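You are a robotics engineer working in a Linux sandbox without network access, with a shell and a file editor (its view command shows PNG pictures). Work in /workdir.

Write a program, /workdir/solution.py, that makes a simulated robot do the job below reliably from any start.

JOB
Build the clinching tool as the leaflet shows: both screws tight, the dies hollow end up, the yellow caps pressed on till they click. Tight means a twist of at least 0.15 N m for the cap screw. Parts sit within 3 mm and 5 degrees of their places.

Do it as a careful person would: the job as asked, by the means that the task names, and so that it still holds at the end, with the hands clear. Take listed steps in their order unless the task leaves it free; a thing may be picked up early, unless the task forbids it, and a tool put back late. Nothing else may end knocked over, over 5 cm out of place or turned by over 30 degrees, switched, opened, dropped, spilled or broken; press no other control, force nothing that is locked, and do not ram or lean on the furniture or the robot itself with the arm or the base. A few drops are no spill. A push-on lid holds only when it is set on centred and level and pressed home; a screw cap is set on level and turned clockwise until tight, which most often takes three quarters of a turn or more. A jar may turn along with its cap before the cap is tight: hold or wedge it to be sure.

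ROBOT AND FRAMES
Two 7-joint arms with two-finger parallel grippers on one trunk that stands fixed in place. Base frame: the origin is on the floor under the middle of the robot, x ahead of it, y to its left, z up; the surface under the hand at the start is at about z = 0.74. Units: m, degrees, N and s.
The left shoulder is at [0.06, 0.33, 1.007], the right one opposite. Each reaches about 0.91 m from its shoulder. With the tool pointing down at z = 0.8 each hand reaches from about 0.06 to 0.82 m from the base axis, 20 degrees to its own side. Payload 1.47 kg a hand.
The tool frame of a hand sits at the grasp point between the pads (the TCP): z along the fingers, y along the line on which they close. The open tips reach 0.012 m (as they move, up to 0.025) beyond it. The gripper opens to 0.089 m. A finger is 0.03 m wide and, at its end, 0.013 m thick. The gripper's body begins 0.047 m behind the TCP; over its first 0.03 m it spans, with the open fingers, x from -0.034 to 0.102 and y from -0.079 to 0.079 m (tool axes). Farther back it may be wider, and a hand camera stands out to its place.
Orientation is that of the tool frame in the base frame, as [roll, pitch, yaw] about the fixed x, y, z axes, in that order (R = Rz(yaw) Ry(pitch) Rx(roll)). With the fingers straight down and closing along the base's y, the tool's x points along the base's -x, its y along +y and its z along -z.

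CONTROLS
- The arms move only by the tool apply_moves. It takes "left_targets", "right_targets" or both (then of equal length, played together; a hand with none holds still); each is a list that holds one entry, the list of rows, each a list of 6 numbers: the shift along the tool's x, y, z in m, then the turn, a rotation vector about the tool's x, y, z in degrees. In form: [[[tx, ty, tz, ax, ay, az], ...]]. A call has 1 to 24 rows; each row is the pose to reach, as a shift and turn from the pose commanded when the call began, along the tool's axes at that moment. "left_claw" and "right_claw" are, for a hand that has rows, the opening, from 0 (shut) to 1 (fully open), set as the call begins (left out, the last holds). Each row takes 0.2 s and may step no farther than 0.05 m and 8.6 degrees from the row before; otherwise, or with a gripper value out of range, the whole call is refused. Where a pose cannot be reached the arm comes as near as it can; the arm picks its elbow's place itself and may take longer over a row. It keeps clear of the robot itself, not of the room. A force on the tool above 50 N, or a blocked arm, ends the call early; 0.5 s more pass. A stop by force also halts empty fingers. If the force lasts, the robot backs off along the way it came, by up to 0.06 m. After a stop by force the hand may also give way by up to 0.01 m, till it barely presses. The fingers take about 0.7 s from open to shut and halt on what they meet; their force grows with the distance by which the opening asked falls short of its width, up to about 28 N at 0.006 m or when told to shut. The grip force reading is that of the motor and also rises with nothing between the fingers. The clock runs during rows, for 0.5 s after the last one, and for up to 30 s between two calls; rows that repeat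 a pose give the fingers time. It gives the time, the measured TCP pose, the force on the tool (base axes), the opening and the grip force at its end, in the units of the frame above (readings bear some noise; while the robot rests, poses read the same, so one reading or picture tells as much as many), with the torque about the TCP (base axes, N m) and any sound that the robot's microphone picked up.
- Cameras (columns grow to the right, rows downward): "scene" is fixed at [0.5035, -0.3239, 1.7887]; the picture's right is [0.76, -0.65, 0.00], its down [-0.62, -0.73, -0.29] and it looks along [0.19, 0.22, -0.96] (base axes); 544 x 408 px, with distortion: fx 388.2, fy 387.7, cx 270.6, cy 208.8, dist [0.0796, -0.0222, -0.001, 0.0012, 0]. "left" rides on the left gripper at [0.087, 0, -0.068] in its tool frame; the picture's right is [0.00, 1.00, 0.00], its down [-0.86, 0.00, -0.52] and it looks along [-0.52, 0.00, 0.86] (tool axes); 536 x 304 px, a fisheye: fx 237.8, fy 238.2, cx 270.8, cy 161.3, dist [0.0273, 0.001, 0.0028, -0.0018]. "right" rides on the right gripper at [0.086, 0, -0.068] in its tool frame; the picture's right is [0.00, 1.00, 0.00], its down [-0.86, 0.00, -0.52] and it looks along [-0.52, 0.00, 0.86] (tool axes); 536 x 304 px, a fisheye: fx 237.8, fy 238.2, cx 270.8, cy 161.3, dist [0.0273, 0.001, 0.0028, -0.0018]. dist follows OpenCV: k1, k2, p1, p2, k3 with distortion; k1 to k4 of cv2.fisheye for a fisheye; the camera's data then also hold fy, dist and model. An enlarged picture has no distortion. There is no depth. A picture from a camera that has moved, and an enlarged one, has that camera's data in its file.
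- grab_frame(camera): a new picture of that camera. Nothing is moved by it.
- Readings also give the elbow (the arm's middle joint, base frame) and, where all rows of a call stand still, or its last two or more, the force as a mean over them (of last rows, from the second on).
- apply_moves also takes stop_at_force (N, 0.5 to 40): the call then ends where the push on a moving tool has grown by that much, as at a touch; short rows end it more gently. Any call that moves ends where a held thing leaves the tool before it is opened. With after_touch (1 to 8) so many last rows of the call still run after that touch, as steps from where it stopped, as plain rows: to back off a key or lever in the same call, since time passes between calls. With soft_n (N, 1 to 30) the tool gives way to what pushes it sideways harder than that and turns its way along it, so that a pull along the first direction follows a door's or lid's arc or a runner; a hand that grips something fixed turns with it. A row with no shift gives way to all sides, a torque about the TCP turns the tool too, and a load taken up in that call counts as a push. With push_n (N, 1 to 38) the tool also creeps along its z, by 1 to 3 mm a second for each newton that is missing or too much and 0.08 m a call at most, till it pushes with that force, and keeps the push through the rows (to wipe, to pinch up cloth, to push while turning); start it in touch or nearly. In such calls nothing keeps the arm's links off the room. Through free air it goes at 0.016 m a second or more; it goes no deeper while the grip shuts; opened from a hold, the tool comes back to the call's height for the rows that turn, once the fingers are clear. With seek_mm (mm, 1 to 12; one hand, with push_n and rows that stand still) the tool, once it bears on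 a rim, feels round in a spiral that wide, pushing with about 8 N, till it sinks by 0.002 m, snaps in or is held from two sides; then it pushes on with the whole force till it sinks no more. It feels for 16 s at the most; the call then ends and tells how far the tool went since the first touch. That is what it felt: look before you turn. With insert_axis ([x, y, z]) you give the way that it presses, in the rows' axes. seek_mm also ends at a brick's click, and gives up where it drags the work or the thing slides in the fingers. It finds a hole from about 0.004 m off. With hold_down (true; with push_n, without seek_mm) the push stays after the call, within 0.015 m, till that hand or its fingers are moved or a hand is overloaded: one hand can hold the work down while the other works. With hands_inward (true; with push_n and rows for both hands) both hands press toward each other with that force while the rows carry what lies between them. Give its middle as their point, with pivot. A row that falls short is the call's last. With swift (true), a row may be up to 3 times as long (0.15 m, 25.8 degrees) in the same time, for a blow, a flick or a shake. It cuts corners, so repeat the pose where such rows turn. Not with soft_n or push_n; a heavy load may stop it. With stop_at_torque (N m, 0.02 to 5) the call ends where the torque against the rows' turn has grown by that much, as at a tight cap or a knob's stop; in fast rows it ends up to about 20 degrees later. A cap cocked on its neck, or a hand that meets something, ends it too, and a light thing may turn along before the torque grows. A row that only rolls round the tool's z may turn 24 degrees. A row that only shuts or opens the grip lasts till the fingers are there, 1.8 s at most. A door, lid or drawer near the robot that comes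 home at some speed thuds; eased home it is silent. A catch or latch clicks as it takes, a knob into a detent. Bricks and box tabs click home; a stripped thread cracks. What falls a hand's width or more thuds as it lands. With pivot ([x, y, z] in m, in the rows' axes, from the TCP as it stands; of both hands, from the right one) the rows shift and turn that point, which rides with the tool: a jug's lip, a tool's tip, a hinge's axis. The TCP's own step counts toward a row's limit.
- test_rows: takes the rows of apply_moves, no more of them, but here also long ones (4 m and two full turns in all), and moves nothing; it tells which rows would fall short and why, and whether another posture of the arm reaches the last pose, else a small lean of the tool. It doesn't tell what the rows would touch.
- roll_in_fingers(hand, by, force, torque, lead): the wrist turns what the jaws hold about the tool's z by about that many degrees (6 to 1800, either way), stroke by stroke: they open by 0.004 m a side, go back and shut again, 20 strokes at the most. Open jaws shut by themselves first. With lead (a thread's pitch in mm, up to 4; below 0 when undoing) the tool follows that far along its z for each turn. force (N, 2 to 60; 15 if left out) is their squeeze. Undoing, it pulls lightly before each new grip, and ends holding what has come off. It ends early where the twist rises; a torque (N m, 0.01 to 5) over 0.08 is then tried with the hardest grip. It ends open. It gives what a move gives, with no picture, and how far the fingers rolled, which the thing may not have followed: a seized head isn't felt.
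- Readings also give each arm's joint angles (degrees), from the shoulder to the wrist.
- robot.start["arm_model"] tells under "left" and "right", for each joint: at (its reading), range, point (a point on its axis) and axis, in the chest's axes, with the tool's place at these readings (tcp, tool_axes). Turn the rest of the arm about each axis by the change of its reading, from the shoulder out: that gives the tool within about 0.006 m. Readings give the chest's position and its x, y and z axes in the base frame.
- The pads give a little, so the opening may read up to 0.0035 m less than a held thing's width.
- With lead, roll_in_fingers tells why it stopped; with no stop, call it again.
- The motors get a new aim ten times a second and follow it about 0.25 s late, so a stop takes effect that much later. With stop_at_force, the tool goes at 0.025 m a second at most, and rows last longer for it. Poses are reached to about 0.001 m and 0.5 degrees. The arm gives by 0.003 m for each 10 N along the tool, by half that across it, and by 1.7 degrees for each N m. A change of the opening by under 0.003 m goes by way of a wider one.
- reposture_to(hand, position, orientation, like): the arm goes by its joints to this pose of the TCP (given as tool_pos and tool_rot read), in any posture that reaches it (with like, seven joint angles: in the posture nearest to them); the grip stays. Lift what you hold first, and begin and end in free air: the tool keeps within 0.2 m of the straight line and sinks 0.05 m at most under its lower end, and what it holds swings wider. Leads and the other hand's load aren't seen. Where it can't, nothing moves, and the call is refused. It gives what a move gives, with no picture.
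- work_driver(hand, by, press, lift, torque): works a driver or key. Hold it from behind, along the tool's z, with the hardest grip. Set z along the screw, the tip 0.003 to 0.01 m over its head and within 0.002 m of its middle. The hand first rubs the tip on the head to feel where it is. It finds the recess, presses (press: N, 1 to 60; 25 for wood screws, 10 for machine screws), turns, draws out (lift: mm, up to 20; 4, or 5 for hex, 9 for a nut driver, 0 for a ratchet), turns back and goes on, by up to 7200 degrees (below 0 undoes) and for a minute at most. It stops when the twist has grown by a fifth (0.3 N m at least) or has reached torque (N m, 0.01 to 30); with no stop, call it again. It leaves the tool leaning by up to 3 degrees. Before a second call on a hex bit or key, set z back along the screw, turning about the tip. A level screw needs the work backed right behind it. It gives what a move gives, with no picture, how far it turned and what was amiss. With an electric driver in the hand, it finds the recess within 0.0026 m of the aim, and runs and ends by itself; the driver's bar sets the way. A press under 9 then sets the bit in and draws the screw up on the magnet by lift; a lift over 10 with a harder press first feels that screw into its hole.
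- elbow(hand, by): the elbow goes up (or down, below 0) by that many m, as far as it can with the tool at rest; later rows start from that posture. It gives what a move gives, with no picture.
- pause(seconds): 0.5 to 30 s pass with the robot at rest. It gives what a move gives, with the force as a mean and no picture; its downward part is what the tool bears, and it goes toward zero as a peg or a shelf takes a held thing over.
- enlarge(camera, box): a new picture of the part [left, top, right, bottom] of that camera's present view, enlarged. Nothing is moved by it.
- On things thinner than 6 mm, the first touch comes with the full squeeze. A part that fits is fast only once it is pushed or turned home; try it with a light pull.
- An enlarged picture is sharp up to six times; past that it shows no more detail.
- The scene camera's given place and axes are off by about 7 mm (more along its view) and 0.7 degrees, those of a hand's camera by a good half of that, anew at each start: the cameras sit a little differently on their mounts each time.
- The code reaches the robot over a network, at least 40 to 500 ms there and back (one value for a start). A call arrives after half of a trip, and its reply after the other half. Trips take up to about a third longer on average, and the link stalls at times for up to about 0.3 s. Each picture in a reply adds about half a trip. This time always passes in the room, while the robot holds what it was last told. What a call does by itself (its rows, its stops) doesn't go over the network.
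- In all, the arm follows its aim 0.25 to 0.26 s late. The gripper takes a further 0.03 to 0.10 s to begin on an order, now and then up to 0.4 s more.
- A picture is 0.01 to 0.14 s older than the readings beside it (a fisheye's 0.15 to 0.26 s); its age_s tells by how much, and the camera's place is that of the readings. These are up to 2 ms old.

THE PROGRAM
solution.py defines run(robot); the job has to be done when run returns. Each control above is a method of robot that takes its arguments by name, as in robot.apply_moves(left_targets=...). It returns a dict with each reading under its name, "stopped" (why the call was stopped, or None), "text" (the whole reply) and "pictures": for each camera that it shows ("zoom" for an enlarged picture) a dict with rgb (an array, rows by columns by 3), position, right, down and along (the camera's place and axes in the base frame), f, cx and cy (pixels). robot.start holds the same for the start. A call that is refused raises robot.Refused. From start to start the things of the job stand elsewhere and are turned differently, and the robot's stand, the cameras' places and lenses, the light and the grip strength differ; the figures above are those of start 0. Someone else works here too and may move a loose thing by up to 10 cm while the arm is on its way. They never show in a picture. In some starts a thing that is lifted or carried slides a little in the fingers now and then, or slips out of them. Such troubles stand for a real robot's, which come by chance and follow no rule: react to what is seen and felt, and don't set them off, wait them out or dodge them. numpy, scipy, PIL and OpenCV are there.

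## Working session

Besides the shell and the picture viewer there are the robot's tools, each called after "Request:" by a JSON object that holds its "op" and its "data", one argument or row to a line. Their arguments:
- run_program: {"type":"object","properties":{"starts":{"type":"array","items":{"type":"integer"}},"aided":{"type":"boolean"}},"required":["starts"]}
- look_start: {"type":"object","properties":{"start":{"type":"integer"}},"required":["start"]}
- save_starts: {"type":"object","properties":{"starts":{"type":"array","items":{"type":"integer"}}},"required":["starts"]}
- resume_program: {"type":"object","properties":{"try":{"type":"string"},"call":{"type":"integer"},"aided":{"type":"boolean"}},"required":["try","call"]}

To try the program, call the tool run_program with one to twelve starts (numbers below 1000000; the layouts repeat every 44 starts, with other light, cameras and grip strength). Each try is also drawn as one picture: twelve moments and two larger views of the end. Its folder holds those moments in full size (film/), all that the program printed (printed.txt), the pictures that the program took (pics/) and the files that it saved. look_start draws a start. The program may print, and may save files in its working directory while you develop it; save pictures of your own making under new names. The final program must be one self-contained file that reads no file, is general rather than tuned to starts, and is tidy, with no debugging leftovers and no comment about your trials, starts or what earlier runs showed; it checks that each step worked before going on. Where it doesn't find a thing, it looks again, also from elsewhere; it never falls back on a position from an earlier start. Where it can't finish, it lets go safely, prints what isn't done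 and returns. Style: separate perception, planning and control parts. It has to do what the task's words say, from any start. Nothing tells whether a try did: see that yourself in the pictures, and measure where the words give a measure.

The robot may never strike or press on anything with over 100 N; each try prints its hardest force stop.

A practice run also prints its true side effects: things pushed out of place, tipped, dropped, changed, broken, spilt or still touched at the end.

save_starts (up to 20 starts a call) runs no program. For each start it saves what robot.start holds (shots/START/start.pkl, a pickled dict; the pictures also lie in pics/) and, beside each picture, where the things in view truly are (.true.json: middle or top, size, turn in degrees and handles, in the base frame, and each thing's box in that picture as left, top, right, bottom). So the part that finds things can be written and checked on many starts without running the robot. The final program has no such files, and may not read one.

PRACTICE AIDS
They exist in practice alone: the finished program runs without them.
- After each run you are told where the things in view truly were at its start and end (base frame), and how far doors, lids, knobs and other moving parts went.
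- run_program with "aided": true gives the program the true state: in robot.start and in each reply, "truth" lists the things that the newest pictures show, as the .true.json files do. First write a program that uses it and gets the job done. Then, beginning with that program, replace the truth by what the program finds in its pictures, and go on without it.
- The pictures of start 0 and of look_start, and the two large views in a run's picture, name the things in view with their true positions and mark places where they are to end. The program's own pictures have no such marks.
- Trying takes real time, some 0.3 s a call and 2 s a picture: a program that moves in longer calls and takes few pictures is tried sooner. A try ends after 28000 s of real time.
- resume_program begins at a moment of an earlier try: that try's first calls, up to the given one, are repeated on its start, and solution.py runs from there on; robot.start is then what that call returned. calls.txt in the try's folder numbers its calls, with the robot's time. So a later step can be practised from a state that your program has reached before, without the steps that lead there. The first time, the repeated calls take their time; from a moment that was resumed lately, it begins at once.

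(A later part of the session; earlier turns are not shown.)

Request:
{"op": "run_program", "data": {
  "starts": [44,45,53,58,60,61,63,66]
}}

```text
start 44: the program ran to its end; ended at 1443 s after 872 calls; force stops 0; side effects: none; picture: runs/030_start44/film.png
truly, at the start (base frame, m): die block middle [0.709, 0.284, 0.749], turned -107.0 degrees; clinch die middle [0.575, 0.173, 0.755], turned -177.0 degrees; guide pillar middle [0.598, 0.07, 0.792], turned 39.0 degrees; die spring middle [0.598, -0.274, 0.762], turned 130.0 degrees; clinch die middle [0.603, -0.035, 0.755], turned -15.0 degrees; guide pillar middle [0.6, 0.272, 0.792], turned 131.0 degrees; die spring middle [0.592, -0.166, 0.762], turned -144.0 degrees; punch plate middle [0.847, -0.218, 0.77], turned 67.0 degrees; cap screw middle [0.889, 0.193, 0.756], turned -172.0 degrees; stop cap middle [0.637, -0.33, 0.75], turned -5.0 degrees; cap screw middle [0.765, 0.029, 0.756], turned -69.0 degrees; stop cap middle [0.588, -0.502, 0.75], turned 59.0 degrees
truly, at the end (base frame, m): die block middle [0.72, -0.15, 0.774], turned -90.0 degrees; clinch die middle [0.72, -0.136, 0.78], turned -152.0 degrees; guide pillar middle [0.72, -0.234, 0.797], turned 11.0 degrees; die spring middle [0.72, -0.234, 0.792], turned 135.0 degrees; clinch die middle [0.719, -0.165, 0.78], turned -88.0 degrees; guide pillar middle [0.72, -0.066, 0.797], turned 95.0 degrees; die spring middle [0.721, -0.066, 0.792], turned -164.0 degrees; punch plate middle [0.72, -0.15, 0.83], turned 90.0 degrees; cap screw middle [0.72, -0.11, 0.775], turned 158.0 degrees; stop cap middle [0.72, -0.234, 0.844], turned -1.0 degrees; cap screw middle [0.72, -0.19, 0.775], turned -10.0 degrees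; stop cap middle [0.72, -0.066, 0.844], turned 152.0 degrees; t-handle hex key middle [0.69, -0.531, 0.811], turned -90.0 degrees
Trying to fit cap screw 1 of 2: the cap screw has slipped out of the fingers.
Trying to fit cap screw 1 of 2: the cap screw could not be gripped.
Trying to fit cap screw 1 of 2: the cap screw could not be gripped.
The clinching tool is built.

start 45: the program ran to its end; ended at 1268 s after 719 calls; force stops 0; side effects: none; picture: runs/030_start45/film.png
truly, at the start (base frame, m): die block middle [0.391, 0.36, 0.749], turned -110.0 degrees; clinch die middle [0.37, 0.567, 0.755], turned -67.0 degrees; guide pillar middle [0.66, 0.236, 0.792], turned -176.0 degrees; die spring middle [0.6, 0.101, 0.762], turned 161.0 degrees; clinch die middle [0.692, 0.339, 0.755], turned 44.0 degrees; guide pillar middle [0.345, 0.157, 0.792], turned 43.0 degrees; die spring middle [0.5, -0.223, 0.762], turned 141.0 degrees; punch plate middle [0.455, -0.042, 0.776], turned -58.0 degrees; cap screw middle [0.6, 0.404, 0.755], turned -58.0 degrees; stop cap middle [0.344, 0.049, 0.75], turned -41.0 degrees; cap screw middle [0.503, 0.362, 0.756], turned -83.0 degrees; stop cap middle [0.337, -0.031, 0.75], turned 90.0 degrees; t-handle hex key middle [0.44, -0.282, 0.811], turned -90.0 degrees; leaflet middle [0.8, -0.034, 0.873], turned -90.0 degrees
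truly, at the end (base frame, m): die block middle [0.47, 0.1, 0.774], turned 90.0 degrees; clinch die middle [0.47, 0.114, 0.78], turned 154.0 degrees; guide pillar middle [0.47, 0.184, 0.797], turned 154.0 degrees; die spring middle [0.471, 0.015, 0.792], turned 135.0 degrees; clinch die middle [0.47, 0.085, 0.78], turned -48.0 degrees; guide pillar middle [0.47, 0.016, 0.797], turned 49.0 degrees; die spring middle [0.47, 0.184, 0.792], turned -72.0 degrees; punch plate middle [0.47, 0.1, 0.83], turned -90.0 degrees; cap screw middle [0.47, 0.14, 0.775], turned 60.0 degrees; stop cap middle [0.47, 0.016, 0.844], turned -63.0 degrees; cap screw middle [0.47, 0.06, 0.775], turned -158.0 degrees; stop cap middle [0.47, 0.184, 0.844], turned 111.0 degrees; t-handle hex key middle [0.44, -0.279, 0.811], turned -90.0 degrees
The clinching tool is built.

start 53: the program ran to its end; ended at 1264 s after 765 calls; force stops 0; side effects: none; picture: runs/030_start53/film.png
truly, at the start (base frame, m): die block middle [0.403, 0.193, 0.749], turned -6.0 degrees; clinch die middle [0.356, 0.313, 0.755], turned 6.0 degrees; guide pillar middle [0.417, 0.279, 0.792], turned 18.0 degrees; die spring middle [0.659, -0.184, 0.762], turned -115.0 degrees; clinch die middle [0.443, 0.341, 0.755], turned -57.0 degrees; guide pillar middle [0.388, 0.371, 0.792], turned -64.0 degrees; die spring middle [0.37, -0.151, 0.762], turned -51.0 degrees; punch plate middle [0.584, -0.396, 0.766], turned 171.0 degrees; cap screw middle [0.53, 0.24, 0.745], turned 84.0 degrees; stop cap middle [0.383, -0.26, 0.75], turned -139.0 degrees; cap screw middle [0.736, 0.313, 0.756], turned 106.0 degrees; stop cap middle [0.504, -0.212, 0.75], turned 146.0 degrees; t-handle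 hex key middle [0.44, -0.382, 0.811], turned -90.0 degrees
truly, at the end (base frame, m): die block middle [0.47, 0.001, 0.774], turned -90.0 degrees; clinch die middle [0.47, -0.013, 0.78], turned -41.0 degrees; guide pillar middle [0.47, -0.084, 0.797], turned -51.0 degrees; die spring middle [0.47, 0.085, 0.792], turned -85.0 degrees; clinch die middle [0.47, 0.014, 0.78], turned -168.0 degrees; guide pillar middle [0.47, 0.084, 0.797], turned 0.0 degrees; die spring middle [0.47, -0.084, 0.792], turned 151.0 degrees; punch plate middle [0.47, 0.001, 0.83], turned -90.0 degrees; cap screw middle [0.47, -0.04, 0.775], turned 38.0 degrees; stop cap middle [0.47, 0.084, 0.844], turned -87.0 degrees; stop cap middle [0.47, -0.084, 0.844], turned 159.0 degrees; t-handle hex key middle [0.44, -0.378, 0.811], turned -90.0 degrees
Trying to fit pillar 2 of 2: the pillar has slipped out of the fingers.
Trying to fit spring 1 of 2: the spring has slipped out of the fingers.
The clinching tool is built.

start 58: the program ran to its end; ended at 1463 s after 768 calls; force stops 0; side effects: none; picture: runs/030_start58/film.png
truly, at the start (base frame, m): die block middle [0.73, 0.37, 0.749], turned -148.0 degrees; clinch die middle [0.284, 0.328, 0.755], turned 116.0 degrees; guide pillar middle [0.615, 0.488, 0.792], turned -86.0 degrees; die spring middle [0.477, -0.276, 0.762], turned 143.0 degrees; clinch die middle [0.511, 0.225, 0.755], turned 163.0 degrees; guide pillar middle [0.655, 0.28, 0.792], turned -4.0 degrees; die spring middle [0.332, -0.05, 0.762], turned 32.0 degrees; punch plate middle [0.493, -0.179, 0.76], turned 3.0 degrees; cap screw middle [0.372, 0.247, 0.756], turned -7.0 degrees; stop cap middle [0.412, -0.286, 0.75], turned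 -140.0 degrees; cap screw middle [0.346, 0.351, 0.756], turned -178.0 degrees; stop cap middle [0.323, -0.309, 0.75], turned -98.0 degrees; t-handle hex key middle [0.44, -0.382, 0.811], turned -90.0 degrees; leaflet middle [0.74, 0.024, 0.873], turned -87.0 degrees
truly, at the end (base frame, m): die block middle [0.47, -0.001, 0.774], turned 90.0 degrees; clinch die middle [0.47, 0.013, 0.78], turned 141.0 degrees; guide pillar middle [0.47, 0.084, 0.797], turned -143.0 degrees; die spring middle [0.47, 0.085, 0.792], turned 179.0 degrees; clinch die middle [0.47, -0.015, 0.78], turned 79.0 degrees; guide pillar middle [0.47, -0.084, 0.797], turned -179.0 degrees; die spring middle [0.47, -0.085, 0.792], turned 23.0 degrees; punch plate middle [0.471, 0.0, 0.83], turned 90.0 degrees; cap screw middle [0.47, -0.04, 0.775], turned -67.0 degrees; stop cap middle [0.47, -0.084, 0.844], turned -116.0 degrees; cap screw middle [0.47, 0.04, 0.775], turned 74.0 degrees; stop cap middle [0.47, 0.084, 0.844], turned -59.0 degrees; t-handle hex key middle [0.439, -0.382, 0.811], turned -90.0 degrees
Trying to fit punch plate 1 of 1: the punch plate has slipped out of the fingers.
Trying to fit yellow cap 1 of 2: the yellow cap is not where it was.
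The clinching tool is built.

start 60: the program ran to its end; ended at 964 s after 603 calls; force stops 0; side effects: none; picture: runs/030_start60/film.png
truly, at the start (base frame, m): die block middle [0.419, 0.174, 0.749], turned -77.0 degrees; clinch die middle [0.511, 0.466, 0.755], turned 46.0 degrees; guide pillar middle [0.645, 0.506, 0.792], turned -45.0 degrees; die spring middle [0.724, -0.145, 0.762], turned -6.0 degrees; clinch die middle [0.506, 0.267, 0.755], turned -127.0 degrees; guide pillar middle [0.492, 0.375, 0.792], turned 2.0 degrees; die spring middle [0.566, -0.215, 0.762], turned 12.0 degrees; punch plate middle [0.755, -0.309, 0.77], turned 2.0 degrees; cap screw middle [0.658, -0.029, 0.756], turned 132.0 degrees; stop cap middle [0.478, -0.032, 0.75], turned 171.0 degrees; cap screw middle [0.477, 0.214, 0.756], turned 22.0 degrees; stop cap middle [0.425, -0.21, 0.75], turned 139.0 degrees; t-handle hex key middle [0.54, -0.382, 0.811], turned -90.0 degrees
truly, at the end (base frame, m): die block middle [0.57, 0.0, 0.774], turned -90.0 degrees; clinch die middle [0.571, 0.014, 0.78], turned -99.0 degrees; guide pillar middle [0.57, 0.084, 0.797], turned -102.0 degrees; die spring middle [0.57, 0.084, 0.792], turned 5.0 degrees; clinch die middle [0.57, -0.014, 0.78], turned 178.0 degrees; guide pillar middle [0.57, -0.084, 0.797], turned -53.0 degrees; die spring middle [0.57, -0.084, 0.792], turned -15.0 degrees; punch plate middle [0.57, 0.0, 0.83], turned 90.0 degrees; cap screw middle [0.57, -0.04, 0.775], turned 131.0 degrees; stop cap middle [0.57, -0.084, 0.844], turned -45.0 degrees; cap screw middle [0.57, 0.04, 0.775], turned -22.0 degrees; stop cap middle [0.57, 0.084, 0.844], turned 166.0 degrees; t-handle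 hex key middle [0.54, -0.381, 0.811], turned -90.0 degrees
Trying to fit yellow cap 1 of 2: the yellow cap has slipped out of the fingers.
The clinching tool is built.

start 61: the program ran to its end; ended at 1460 s after 892 calls; force stops 0; side effects: none; picture: runs/030_start61/film.png
truly, at the start (base frame, m): die block middle [0.296, 0.239, 0.749], turned 83.0 degrees; clinch die middle [0.266, 0.071, 0.755], turned 21.0 degrees; guide pillar middle [0.372, 0.263, 0.792], turned 127.0 degrees; die spring middle [0.599, -0.229, 0.762], turned 28.0 degrees; clinch die middle [0.366, 0.212, 0.755], turned 42.0 degrees; guide pillar middle [0.608, 0.285, 0.792], turned 147.0 degrees; die spring middle [0.631, -0.376, 0.762], turned -167.0 degrees; punch plate middle [0.373, -0.189, 0.76], turned -178.0 degrees; cap screw middle [0.555, 0.134, 0.756], turned -132.0 degrees; stop cap middle [0.52, -0.16, 0.75], turned 23.0 degrees; cap screw middle [0.658, 0.439, 0.756], turned -63.0 degrees; stop cap middle [0.517, 0.063, 0.75], turned -15.0 degrees; t-handle hex key middle [0.39, -0.382, 0.811], turned -90.0 degrees
truly, at the end (base frame, m): die block middle [0.42, -0.001, 0.774], turned 90.0 degrees; clinch die middle [0.421, -0.015, 0.78], turned -5.0 degrees; guide pillar middle [0.42, -0.084, 0.797], turned 71.0 degrees; die spring middle [0.42, -0.084, 0.792], turned 68.0 degrees; clinch die middle [0.421, 0.013, 0.78], turned -83.0 degrees; guide pillar middle [0.42, 0.084, 0.797], turned 95.0 degrees; die spring middle [0.42, 0.084, 0.792], turned -165.0 degrees; punch plate middle [0.42, 0.0, 0.83], turned -90.0 degrees; cap screw middle [0.42, -0.04, 0.775], turned -177.0 degrees; stop cap middle [0.42, -0.084, 0.844], turned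 42.0 degrees; cap screw middle [0.42, 0.04, 0.775], turned -169.0 degrees; stop cap middle [0.42, 0.084, 0.844], turned -49.0 degrees; t-handle hex key middle [0.39, -0.379, 0.811], turned -90.0 degrees
Trying to fit die 2 of 2: the die has slipped out of the fingers.
Trying to fit die 2 of 2: the die has slipped out of the fingers.
Trying to fit spring 2 of 2: the spring has slipped out of the fingers.
Trying to fit punch plate 1 of 1: the punch plate has slipped out of the fingers.
The clinching tool is built.

start 63: the program ran to its end; ended at 1001 s after 633 calls; force stops 0; side effects: none; picture: runs/030_start63/film.png
truly, at the start (base frame, m): die block middle [0.543, 0.224, 0.749], turned 4.0 degrees; clinch die middle [0.521, 0.34, 0.755], turned 46.0 degrees; guide pillar middle [0.447, 0.48, 0.792], turned 31.0 degrees; die spring middle [0.558, -0.26, 0.762], turned -112.0 degrees; clinch die middle [0.456, 0.396, 0.755], turned -102.0 degrees; guide pillar middle [0.735, -0.008, 0.792], turned -35.0 degrees; die spring middle [0.483, -0.156, 0.762], turned 2.0 degrees; punch plate middle [0.744, -0.258, 0.766], turned -96.0 degrees; cap screw middle [0.687, 0.098, 0.756], turned 48.0 degrees; stop cap middle [0.39, 0.055, 0.75], turned -168.0 degrees; cap screw middle [0.44, 0.343, 0.756], turned -139.0 degrees; stop cap middle [0.427, -0.115, 0.75], turned -140.0 degrees; t-handle hex key middle [0.54, -0.382, 0.811], turned -90.0 degrees
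truly, at the end (base frame, m): die block middle [0.57, 0.0, 0.774], turned -90.0 degrees; clinch die middle [0.57, -0.014, 0.78], turned -46.0 degrees; guide pillar middle [0.57, 0.084, 0.797], turned -22.0 degrees; die spring middle [0.57, 0.085, 0.792], turned 12.0 degrees; clinch die middle [0.57, 0.013, 0.78], turned -145.0 degrees; guide pillar middle [0.57, -0.084, 0.797], turned -38.0 degrees; die spring middle [0.571, -0.084, 0.792], turned 1.0 degrees; punch plate middle [0.57, 0.0, 0.83], turned -90.0 degrees; cap screw middle [0.57, -0.04, 0.775], turned 27.0 degrees; stop cap middle [0.57, 0.084, 0.844], turned -166.0 degrees; cap screw middle [0.57, 0.04, 0.775], turned -179.0 degrees; stop cap middle [0.57, -0.084, 0.844], turned -168.0 degrees; t-handle hex key middle [0.54, -0.381, 0.811], turned -90.0 degrees
The clinching tool is built.

start 66: the program ran to its end; ended at 976 s after 604 calls; force stops 0; side effects: none; picture: runs/030_start66/film.png
truly, at the start (base frame, m): die block middle [0.267, 0.084, 0.749], turned 67.0 degrees; clinch die middle [0.25, 0.343, 0.755], turned 55.0 degrees; guide pillar middle [0.654, 0.214, 0.792], turned 178.0 degrees; die spring middle [0.277, -0.01, 0.762], turned 19.0 degrees; clinch die middle [0.733, 0.223, 0.755], turned -169.0 degrees; guide pillar middle [0.409, 0.155, 0.792], turned 168.0 degrees; die spring middle [0.394, -0.209, 0.762], turned 145.0 degrees; punch plate middle [0.566, -0.324, 0.77], turned -37.0 degrees; cap screw middle [0.605, 0.174, 0.756], turned 161.0 degrees; stop cap middle [0.594, 0.13, 0.75], turned -27.0 degrees; cap screw middle [0.496, 0.046, 0.746], turned 88.0 degrees; stop cap middle [0.606, -0.205, 0.75], turned 143.0 degrees; t-handle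 hex key middle [0.39, -0.382, 0.811], turned -90.0 degrees
truly, at the end (base frame, m): die block middle [0.42, 0.0, 0.774], turned 90.0 degrees; clinch die middle [0.42, 0.014, 0.78], turned 65.0 degrees; guide pillar middle [0.42, 0.084, 0.797], turned 154.0 degrees; die spring middle [0.42, 0.085, 0.792], turned 21.0 degrees; guide pillar middle [0.42, -0.084, 0.797], turned 140.0 degrees; die spring middle [0.421, -0.084, 0.792], turned 138.0 degrees; punch plate middle [0.42, 0.0, 0.83], turned -90.0 degrees; cap screw middle [0.42, 0.04, 0.775], turned 72.0 degrees; stop cap middle [0.42, 0.084, 0.844], turned -37.0 degrees; cap screw middle [0.42, -0.04, 0.775], turned 164.0 degrees; stop cap middle [0.42, -0.084, 0.844], turned 152.0 degrees; t-handle hex key middle [0.39, -0.378, 0.811], turned -90.0 degrees
The clinching tool is built.
```

```bash
cd /workdir; python3 tools/verify.py 030; for s in 44 53 58 60 61; do echo == $s; grep -B3 -A5 TROUBLE runs/030_start$s/trace.txt | grep -v -E "recover done|find_on_seat .* none" | cut -c1-125; done
```

```text
030_start44 peaks ['0.35', '0.36'] snaps 2 heard ['snap'] maxF 8
030_start45 peaks ['0.36', '0.36'] snaps 2 heard ['snap'] maxF 8
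030_start53 peaks ['0.40', '0.35'] snaps 2 heard ['snap'] maxF 9
030_start58 peaks ['0.39', '0.39'] snaps 2 heard ['snap'] maxF 10
030_start60 peaks ['0.44', '0.38'] snaps 2 heard ['snap'] maxF 7
030_start61 peaks ['0.35', '0.42'] snaps 2 heard ['snap', 'thud'] maxF 10
030_start63 peaks ['0.35', '0.38'] snaps 2 heard ['snap'] maxF 7
030_start66 peaks ['0.35', '0.37'] snaps 2 heard ['snap'] maxF 8
== 44
 182   283 find_on_seat die block q0.93 d(0.0 -0.3 -0.2)mm (-0.1 0.0 -0.0)deg 
 182   283 plan_move cap screw R c4.6 seat w13 b6 lean30/30 spin9/-17 
 188   290 track cap screw True q0.84 d(0.4 -0.2 0.0)mm (0.0 0.0 -0.0)deg 
 193   299 TROUBLE the cap screw has slipped out of the fingers 
 208   316 discover cap screw [ 0.702  -0.0019  0.7457] T83 q0.44 [10.1s]
 221   339 discover cap screw [ 7.021e-01 -4.000e-04  7.457e-01] T83 q0.54 [6.7s]
 221   339 plan_move cap screw L c19.2 stage[0.59 0.  ] T83 w33 b7 lean10/10 spin125/-54 
 230   367 track cap screw True q0.63 d(0.7 0.4 -0.1)mm (-0.0 -0.0 0.2)deg 
 235   376 TROUBLE the cap screw could not be gripped 
 253   398 discover cap screw [ 0.6921 -0.0034  0.7457] T83 q0.52 [15.2s]
 265   427 discover cap screw [ 0.6926 -0.0034  0.7457] T83 q0.56 [6.1s]
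 265   427 plan_move cap screw L c20.5 stage[0.59 0.  ] T83 w33 b5 lean10/10 spin129/-54 
 271   440 track cap screw True q0.69 d(0.2 1.1 -0.1)mm (-0.0 -0.0 -0.7)deg 
 277   450 TROUBLE the cap screw could not be gripped 
 294   472 discover cap screw [ 0.6822 -0.0042  0.7457] T83 q0.50 [13.4s]
 307   500 discover cap screw [ 0.6826 -0.0041  0.7457] T83 q0.57 [5.8s]
== 53
 474   778 find_on_seat pillar q0.84 d(-0.4 -0.2 -0.4)mm (-0.2 -0.2 0.0)deg 
 474   778 plan_move pillar L c0.4 seat w16 b36 lean0/0 spin-10/1 
 480   785 track pillar True q0.75 d(-0.2 -0.3 0.0)mm (0.0 0.0 -0.0)deg 
 487   798 TROUBLE the pillar has slipped out of the fingers 
 501   819 discover pillar [0.4018 0.2592 0.753 ] T96 q0.63 [5.7s]
 514   842 discover pillar [0.4018 0.2594 0.753 ] T96 q0.66 
--
 542   893 find_on_seat pillar q0.69 d(0.1 0.1 -0.4)mm (-0.0 0.1 0.0)deg 
 542   893 plan_move spring L c0.6 seat w31 b20 lean0/0 spin-1/-15 
 551   917 track spring True q0.82 d(-0.0 -0.3 0.0)mm (-0.0 0.0 0.0)deg 
 557   926 TROUBLE the spring has slipped out of the fingers 
 573   950 discover spring [ 0.3929 -0.1737  0.7552] T90 q0.64 
 586   970 discover spring [ 0.3928 -0.174   0.7552] T90 q0.54 [4.2s]
== 58
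 625  1212 find_on_seat spring q0.81 d(-0.1 0.1 -1.9)mm (-0.0 0.1 0.0)deg 
 625  1212 plan_move punch plate R c10.3 stage[0.4  0.27] T36 w22 b24 lean21/54 spin-91/-33 [7.0s]
 631  1228 track punch plate True q0.70 d(-0.5 -0.9 0.0)mm (0.0 0.0 0.0)deg 
 639  1246 TROUBLE the punch plate has slipped out of the fingers 
 658  1278 discover punch plate [0.4338 0.2337 0.7659] T36 q0.82 [5.9s]
 658  1278 plan_move punch plate L c1.8 seat w22 b25 lean16/20 spin40/47 
 662  1291 track punch plate True q0.96 d(0.3 0.1 -0.0)mm (0.0 -0.0 -0.0)deg 
--
 680  1320 find_on_seat punch plate q0.77 d(0.1 -0.3 -1.6)mm (-0.1 -0.0 0.0)deg 
 680  1320 plan_move yellow cap R c2.1 seat w26 b9 lean10/10 spin82/-1 
 689  1337 track yellow cap False q0.00 d(0.0 0.0 0.0)mm (0.0 0.0 0.0)deg 
 689  1337 TROUBLE the yellow cap is not where it was 
 705  1362 discover yellow cap [ 0.4075 -0.1895  0.7498] T0 q0.87 
 705  1362 plan_move yellow cap R c0.9 seat w26 b13 lean0/0 spin-0/-1 
 710  1371 track yellow cap True q0.98 d(0.0 0.0 -0.0)mm (0.0 0.0 0.0)deg 
== 60
 512   822 find_on_seat punch plate q0.85 d(-0.2 -0.1 0.3)mm (0.0 -0.1 0.1)deg 
 512   822 plan_move yellow cap R c1.8 seat w26 b13 lean0/0 spin138/4 
 518   829 track yellow cap True q0.88 d(-0.1 0.5 0.0)mm (0.0 -0.0 -0.0)deg 
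 525   841 TROUBLE the yellow cap has slipped out of the fingers 
 541   865 discover yellow cap [ 0.4676 -0.0336  0.7498] T0 q0.85 
 541   865 plan_move yellow cap R c1.5 seat w26 b13 lean0/0 spin124/4 
 545   871 track yellow cap True q0.91 d(-0.3 0.9 -0.0)mm (0.0 0.0 0.0)deg 
== 61
 387   636 find_on_seat die q0.81 d(0.1 0.0 0.3)mm (-0.0 0.0 -0.0)deg 
 387   636 plan_move die L c3.5 seat w16 b6 lean0/0 spin-61/-48 
 392   641 track die True q0.82 d(0.0 -0.2 -0.0)mm (0.0 0.0 0.0)deg 
 398   651 TROUBLE the die has slipped out of the fingers 
 414   676 discover die [0.3374 0.2132 0.748 ] T90 q0.71 
 426   693 discover die [0.3376 0.2129 0.748 ] T90 q0.73 
--
 489   816 track die True q0.93 d(-0.1 2.5 -0.0)mm (0.0 -0.0 0.0)deg 
 489   816 plan_move die L c2.2 seat w16 b6 lean0/0 spin-8/-49 
 494   822 track die True q0.84 d(0.1 -0.4 0.0)mm (-0.0 0.0 0.0)deg 
 501   834 TROUBLE the die has slipped out of the fingers 
 516   856 discover die [0.7265 0.494  0.748 ] T90 q0.79 
 529   873 discover die [0.727  0.4952 0.748 ] T90 q0.67 
--
 682  1128 find_on_seat spring q0.87 d(0.4 -0.2 -1.2)mm (0.1 0.1 0.0)deg 
 682  1128 plan_move spring R c0.6 seat w31 b20 lean0/0 spin-7/11 
 687  1134 track spring True q0.76 d(-0.0 -0.0 0.0)mm (-0.0 0.0 -0.0)deg 
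 694  1146 TROUBLE the spring has slipped out of the fingers 
 709  1168 discover spring [ 0.6179 -0.2051  0.7561] T92 q0.66 
 723  1191 discover spring [ 0.6179 -0.2052  0.7556] T89 q0.60 [4.2s]
--
 761  1245 can_follow NO 
 761  1245 plan_move punch plate R c17.3 stage[ 0.67 -0.47] T36 w22 b11 lean21/54 spin89/87 [5.9s]
 766  1263 track punch plate True q0.67 d(-0.0 0.1 0.0)mm (0.0 0.0 -0.0)deg 
 775  1277 TROUBLE the punch plate has slipped out of the fingers 
 790  1300 discover punch plate [ 0.5458 -0.4517  0.7742] T49 q0.96 [4.0s]
 801  1324 discover punch plate [ 0.5474 -0.4602  0.7659] T36 q0.85 [4.1s]
```

View /workdir/tmp/a.png

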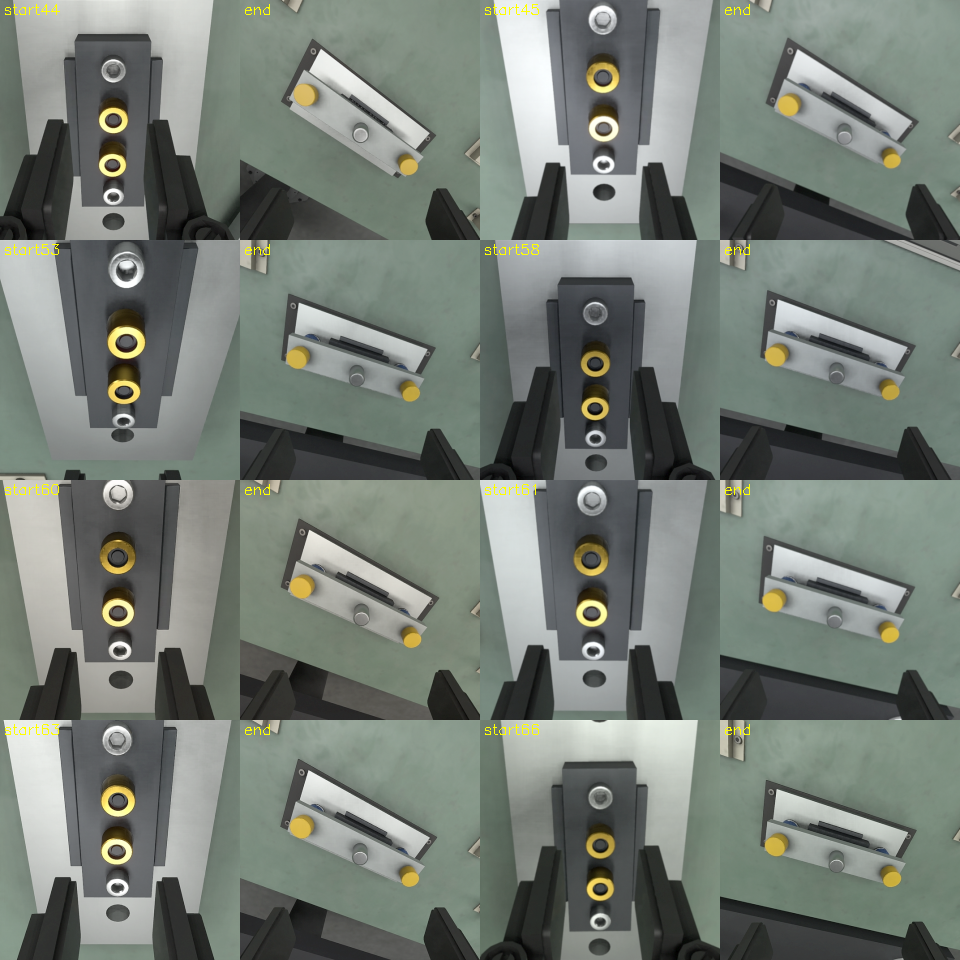

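```bash
cd /workdir; ls; ls src tools runs | head -120; wc -l src/*.py
```

```text
__pycache__
pics
runs
shots
solution.py
src
start0
tmp
tools
runs:
002_start0
003_start1
003_start14
004_start14
005_start14
006_start14
007_start14
008_start14
009_start14
010_start14
011_start14
012_start14
013_start14
014_start14
015_start0
015_start1
015_start12
015_start13
015_start17
015_start19
015_start2
015_start3
015_start5
015_start6
015_start7
015_start9
016_start0
016_start1
016_start13
016_start7
017_start6
017_start7
018_start7
019_start7
020_start10
020_start15
020_start6
020_start7
021_start0
021_start1
021_start12
021_start13
021_start14
021_start2
021_start7
021_start9
022_start3
022_start4
022_start5
022_start8
023_start11
023_start16
023_start18
023_start3
024_start17
024_start18
024_start19
024_start5
025_start0
025_start1
025_start11
025_start14
025_start16
025_start17
025_start19
025_start9
026_start46
026_start50
026_start55
026_start62
027_start20
027_start21
027_start22
027_start23
027_start24
027_start25
027_start26
027_start27
027_start28
027_start29
027_start30
027_start31
028_start20
028_start21
028_start22
028_start23
028_start24
028_start25
028_start26
028_start27
029_start47
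029_start48
029_start49
029_start51
029_start52
029_start56
029_start57
029_start71
030_start44
030_start45
030_start53
030_start58
030_start60
030_start61
030_start63
030_start66

src:
a_geometry.py
b_models.py
c_perception.py
d_bench.py
e_planning.py
f_arm.py
g_eyes.py
h_hands.py
i_screws.py
j_job.py

   283 src/a_geometry.py
   192 src/b_models.py
   600 src/c_perception.py
   123 src/d_bench.py
   391 src/e_planning.py
   214 src/f_arm.py
   151 src/g_eyes.py
   207 src/h_hands.py
    74 src/i_screws.py
   206 src/j_job.py
  2441 total
```

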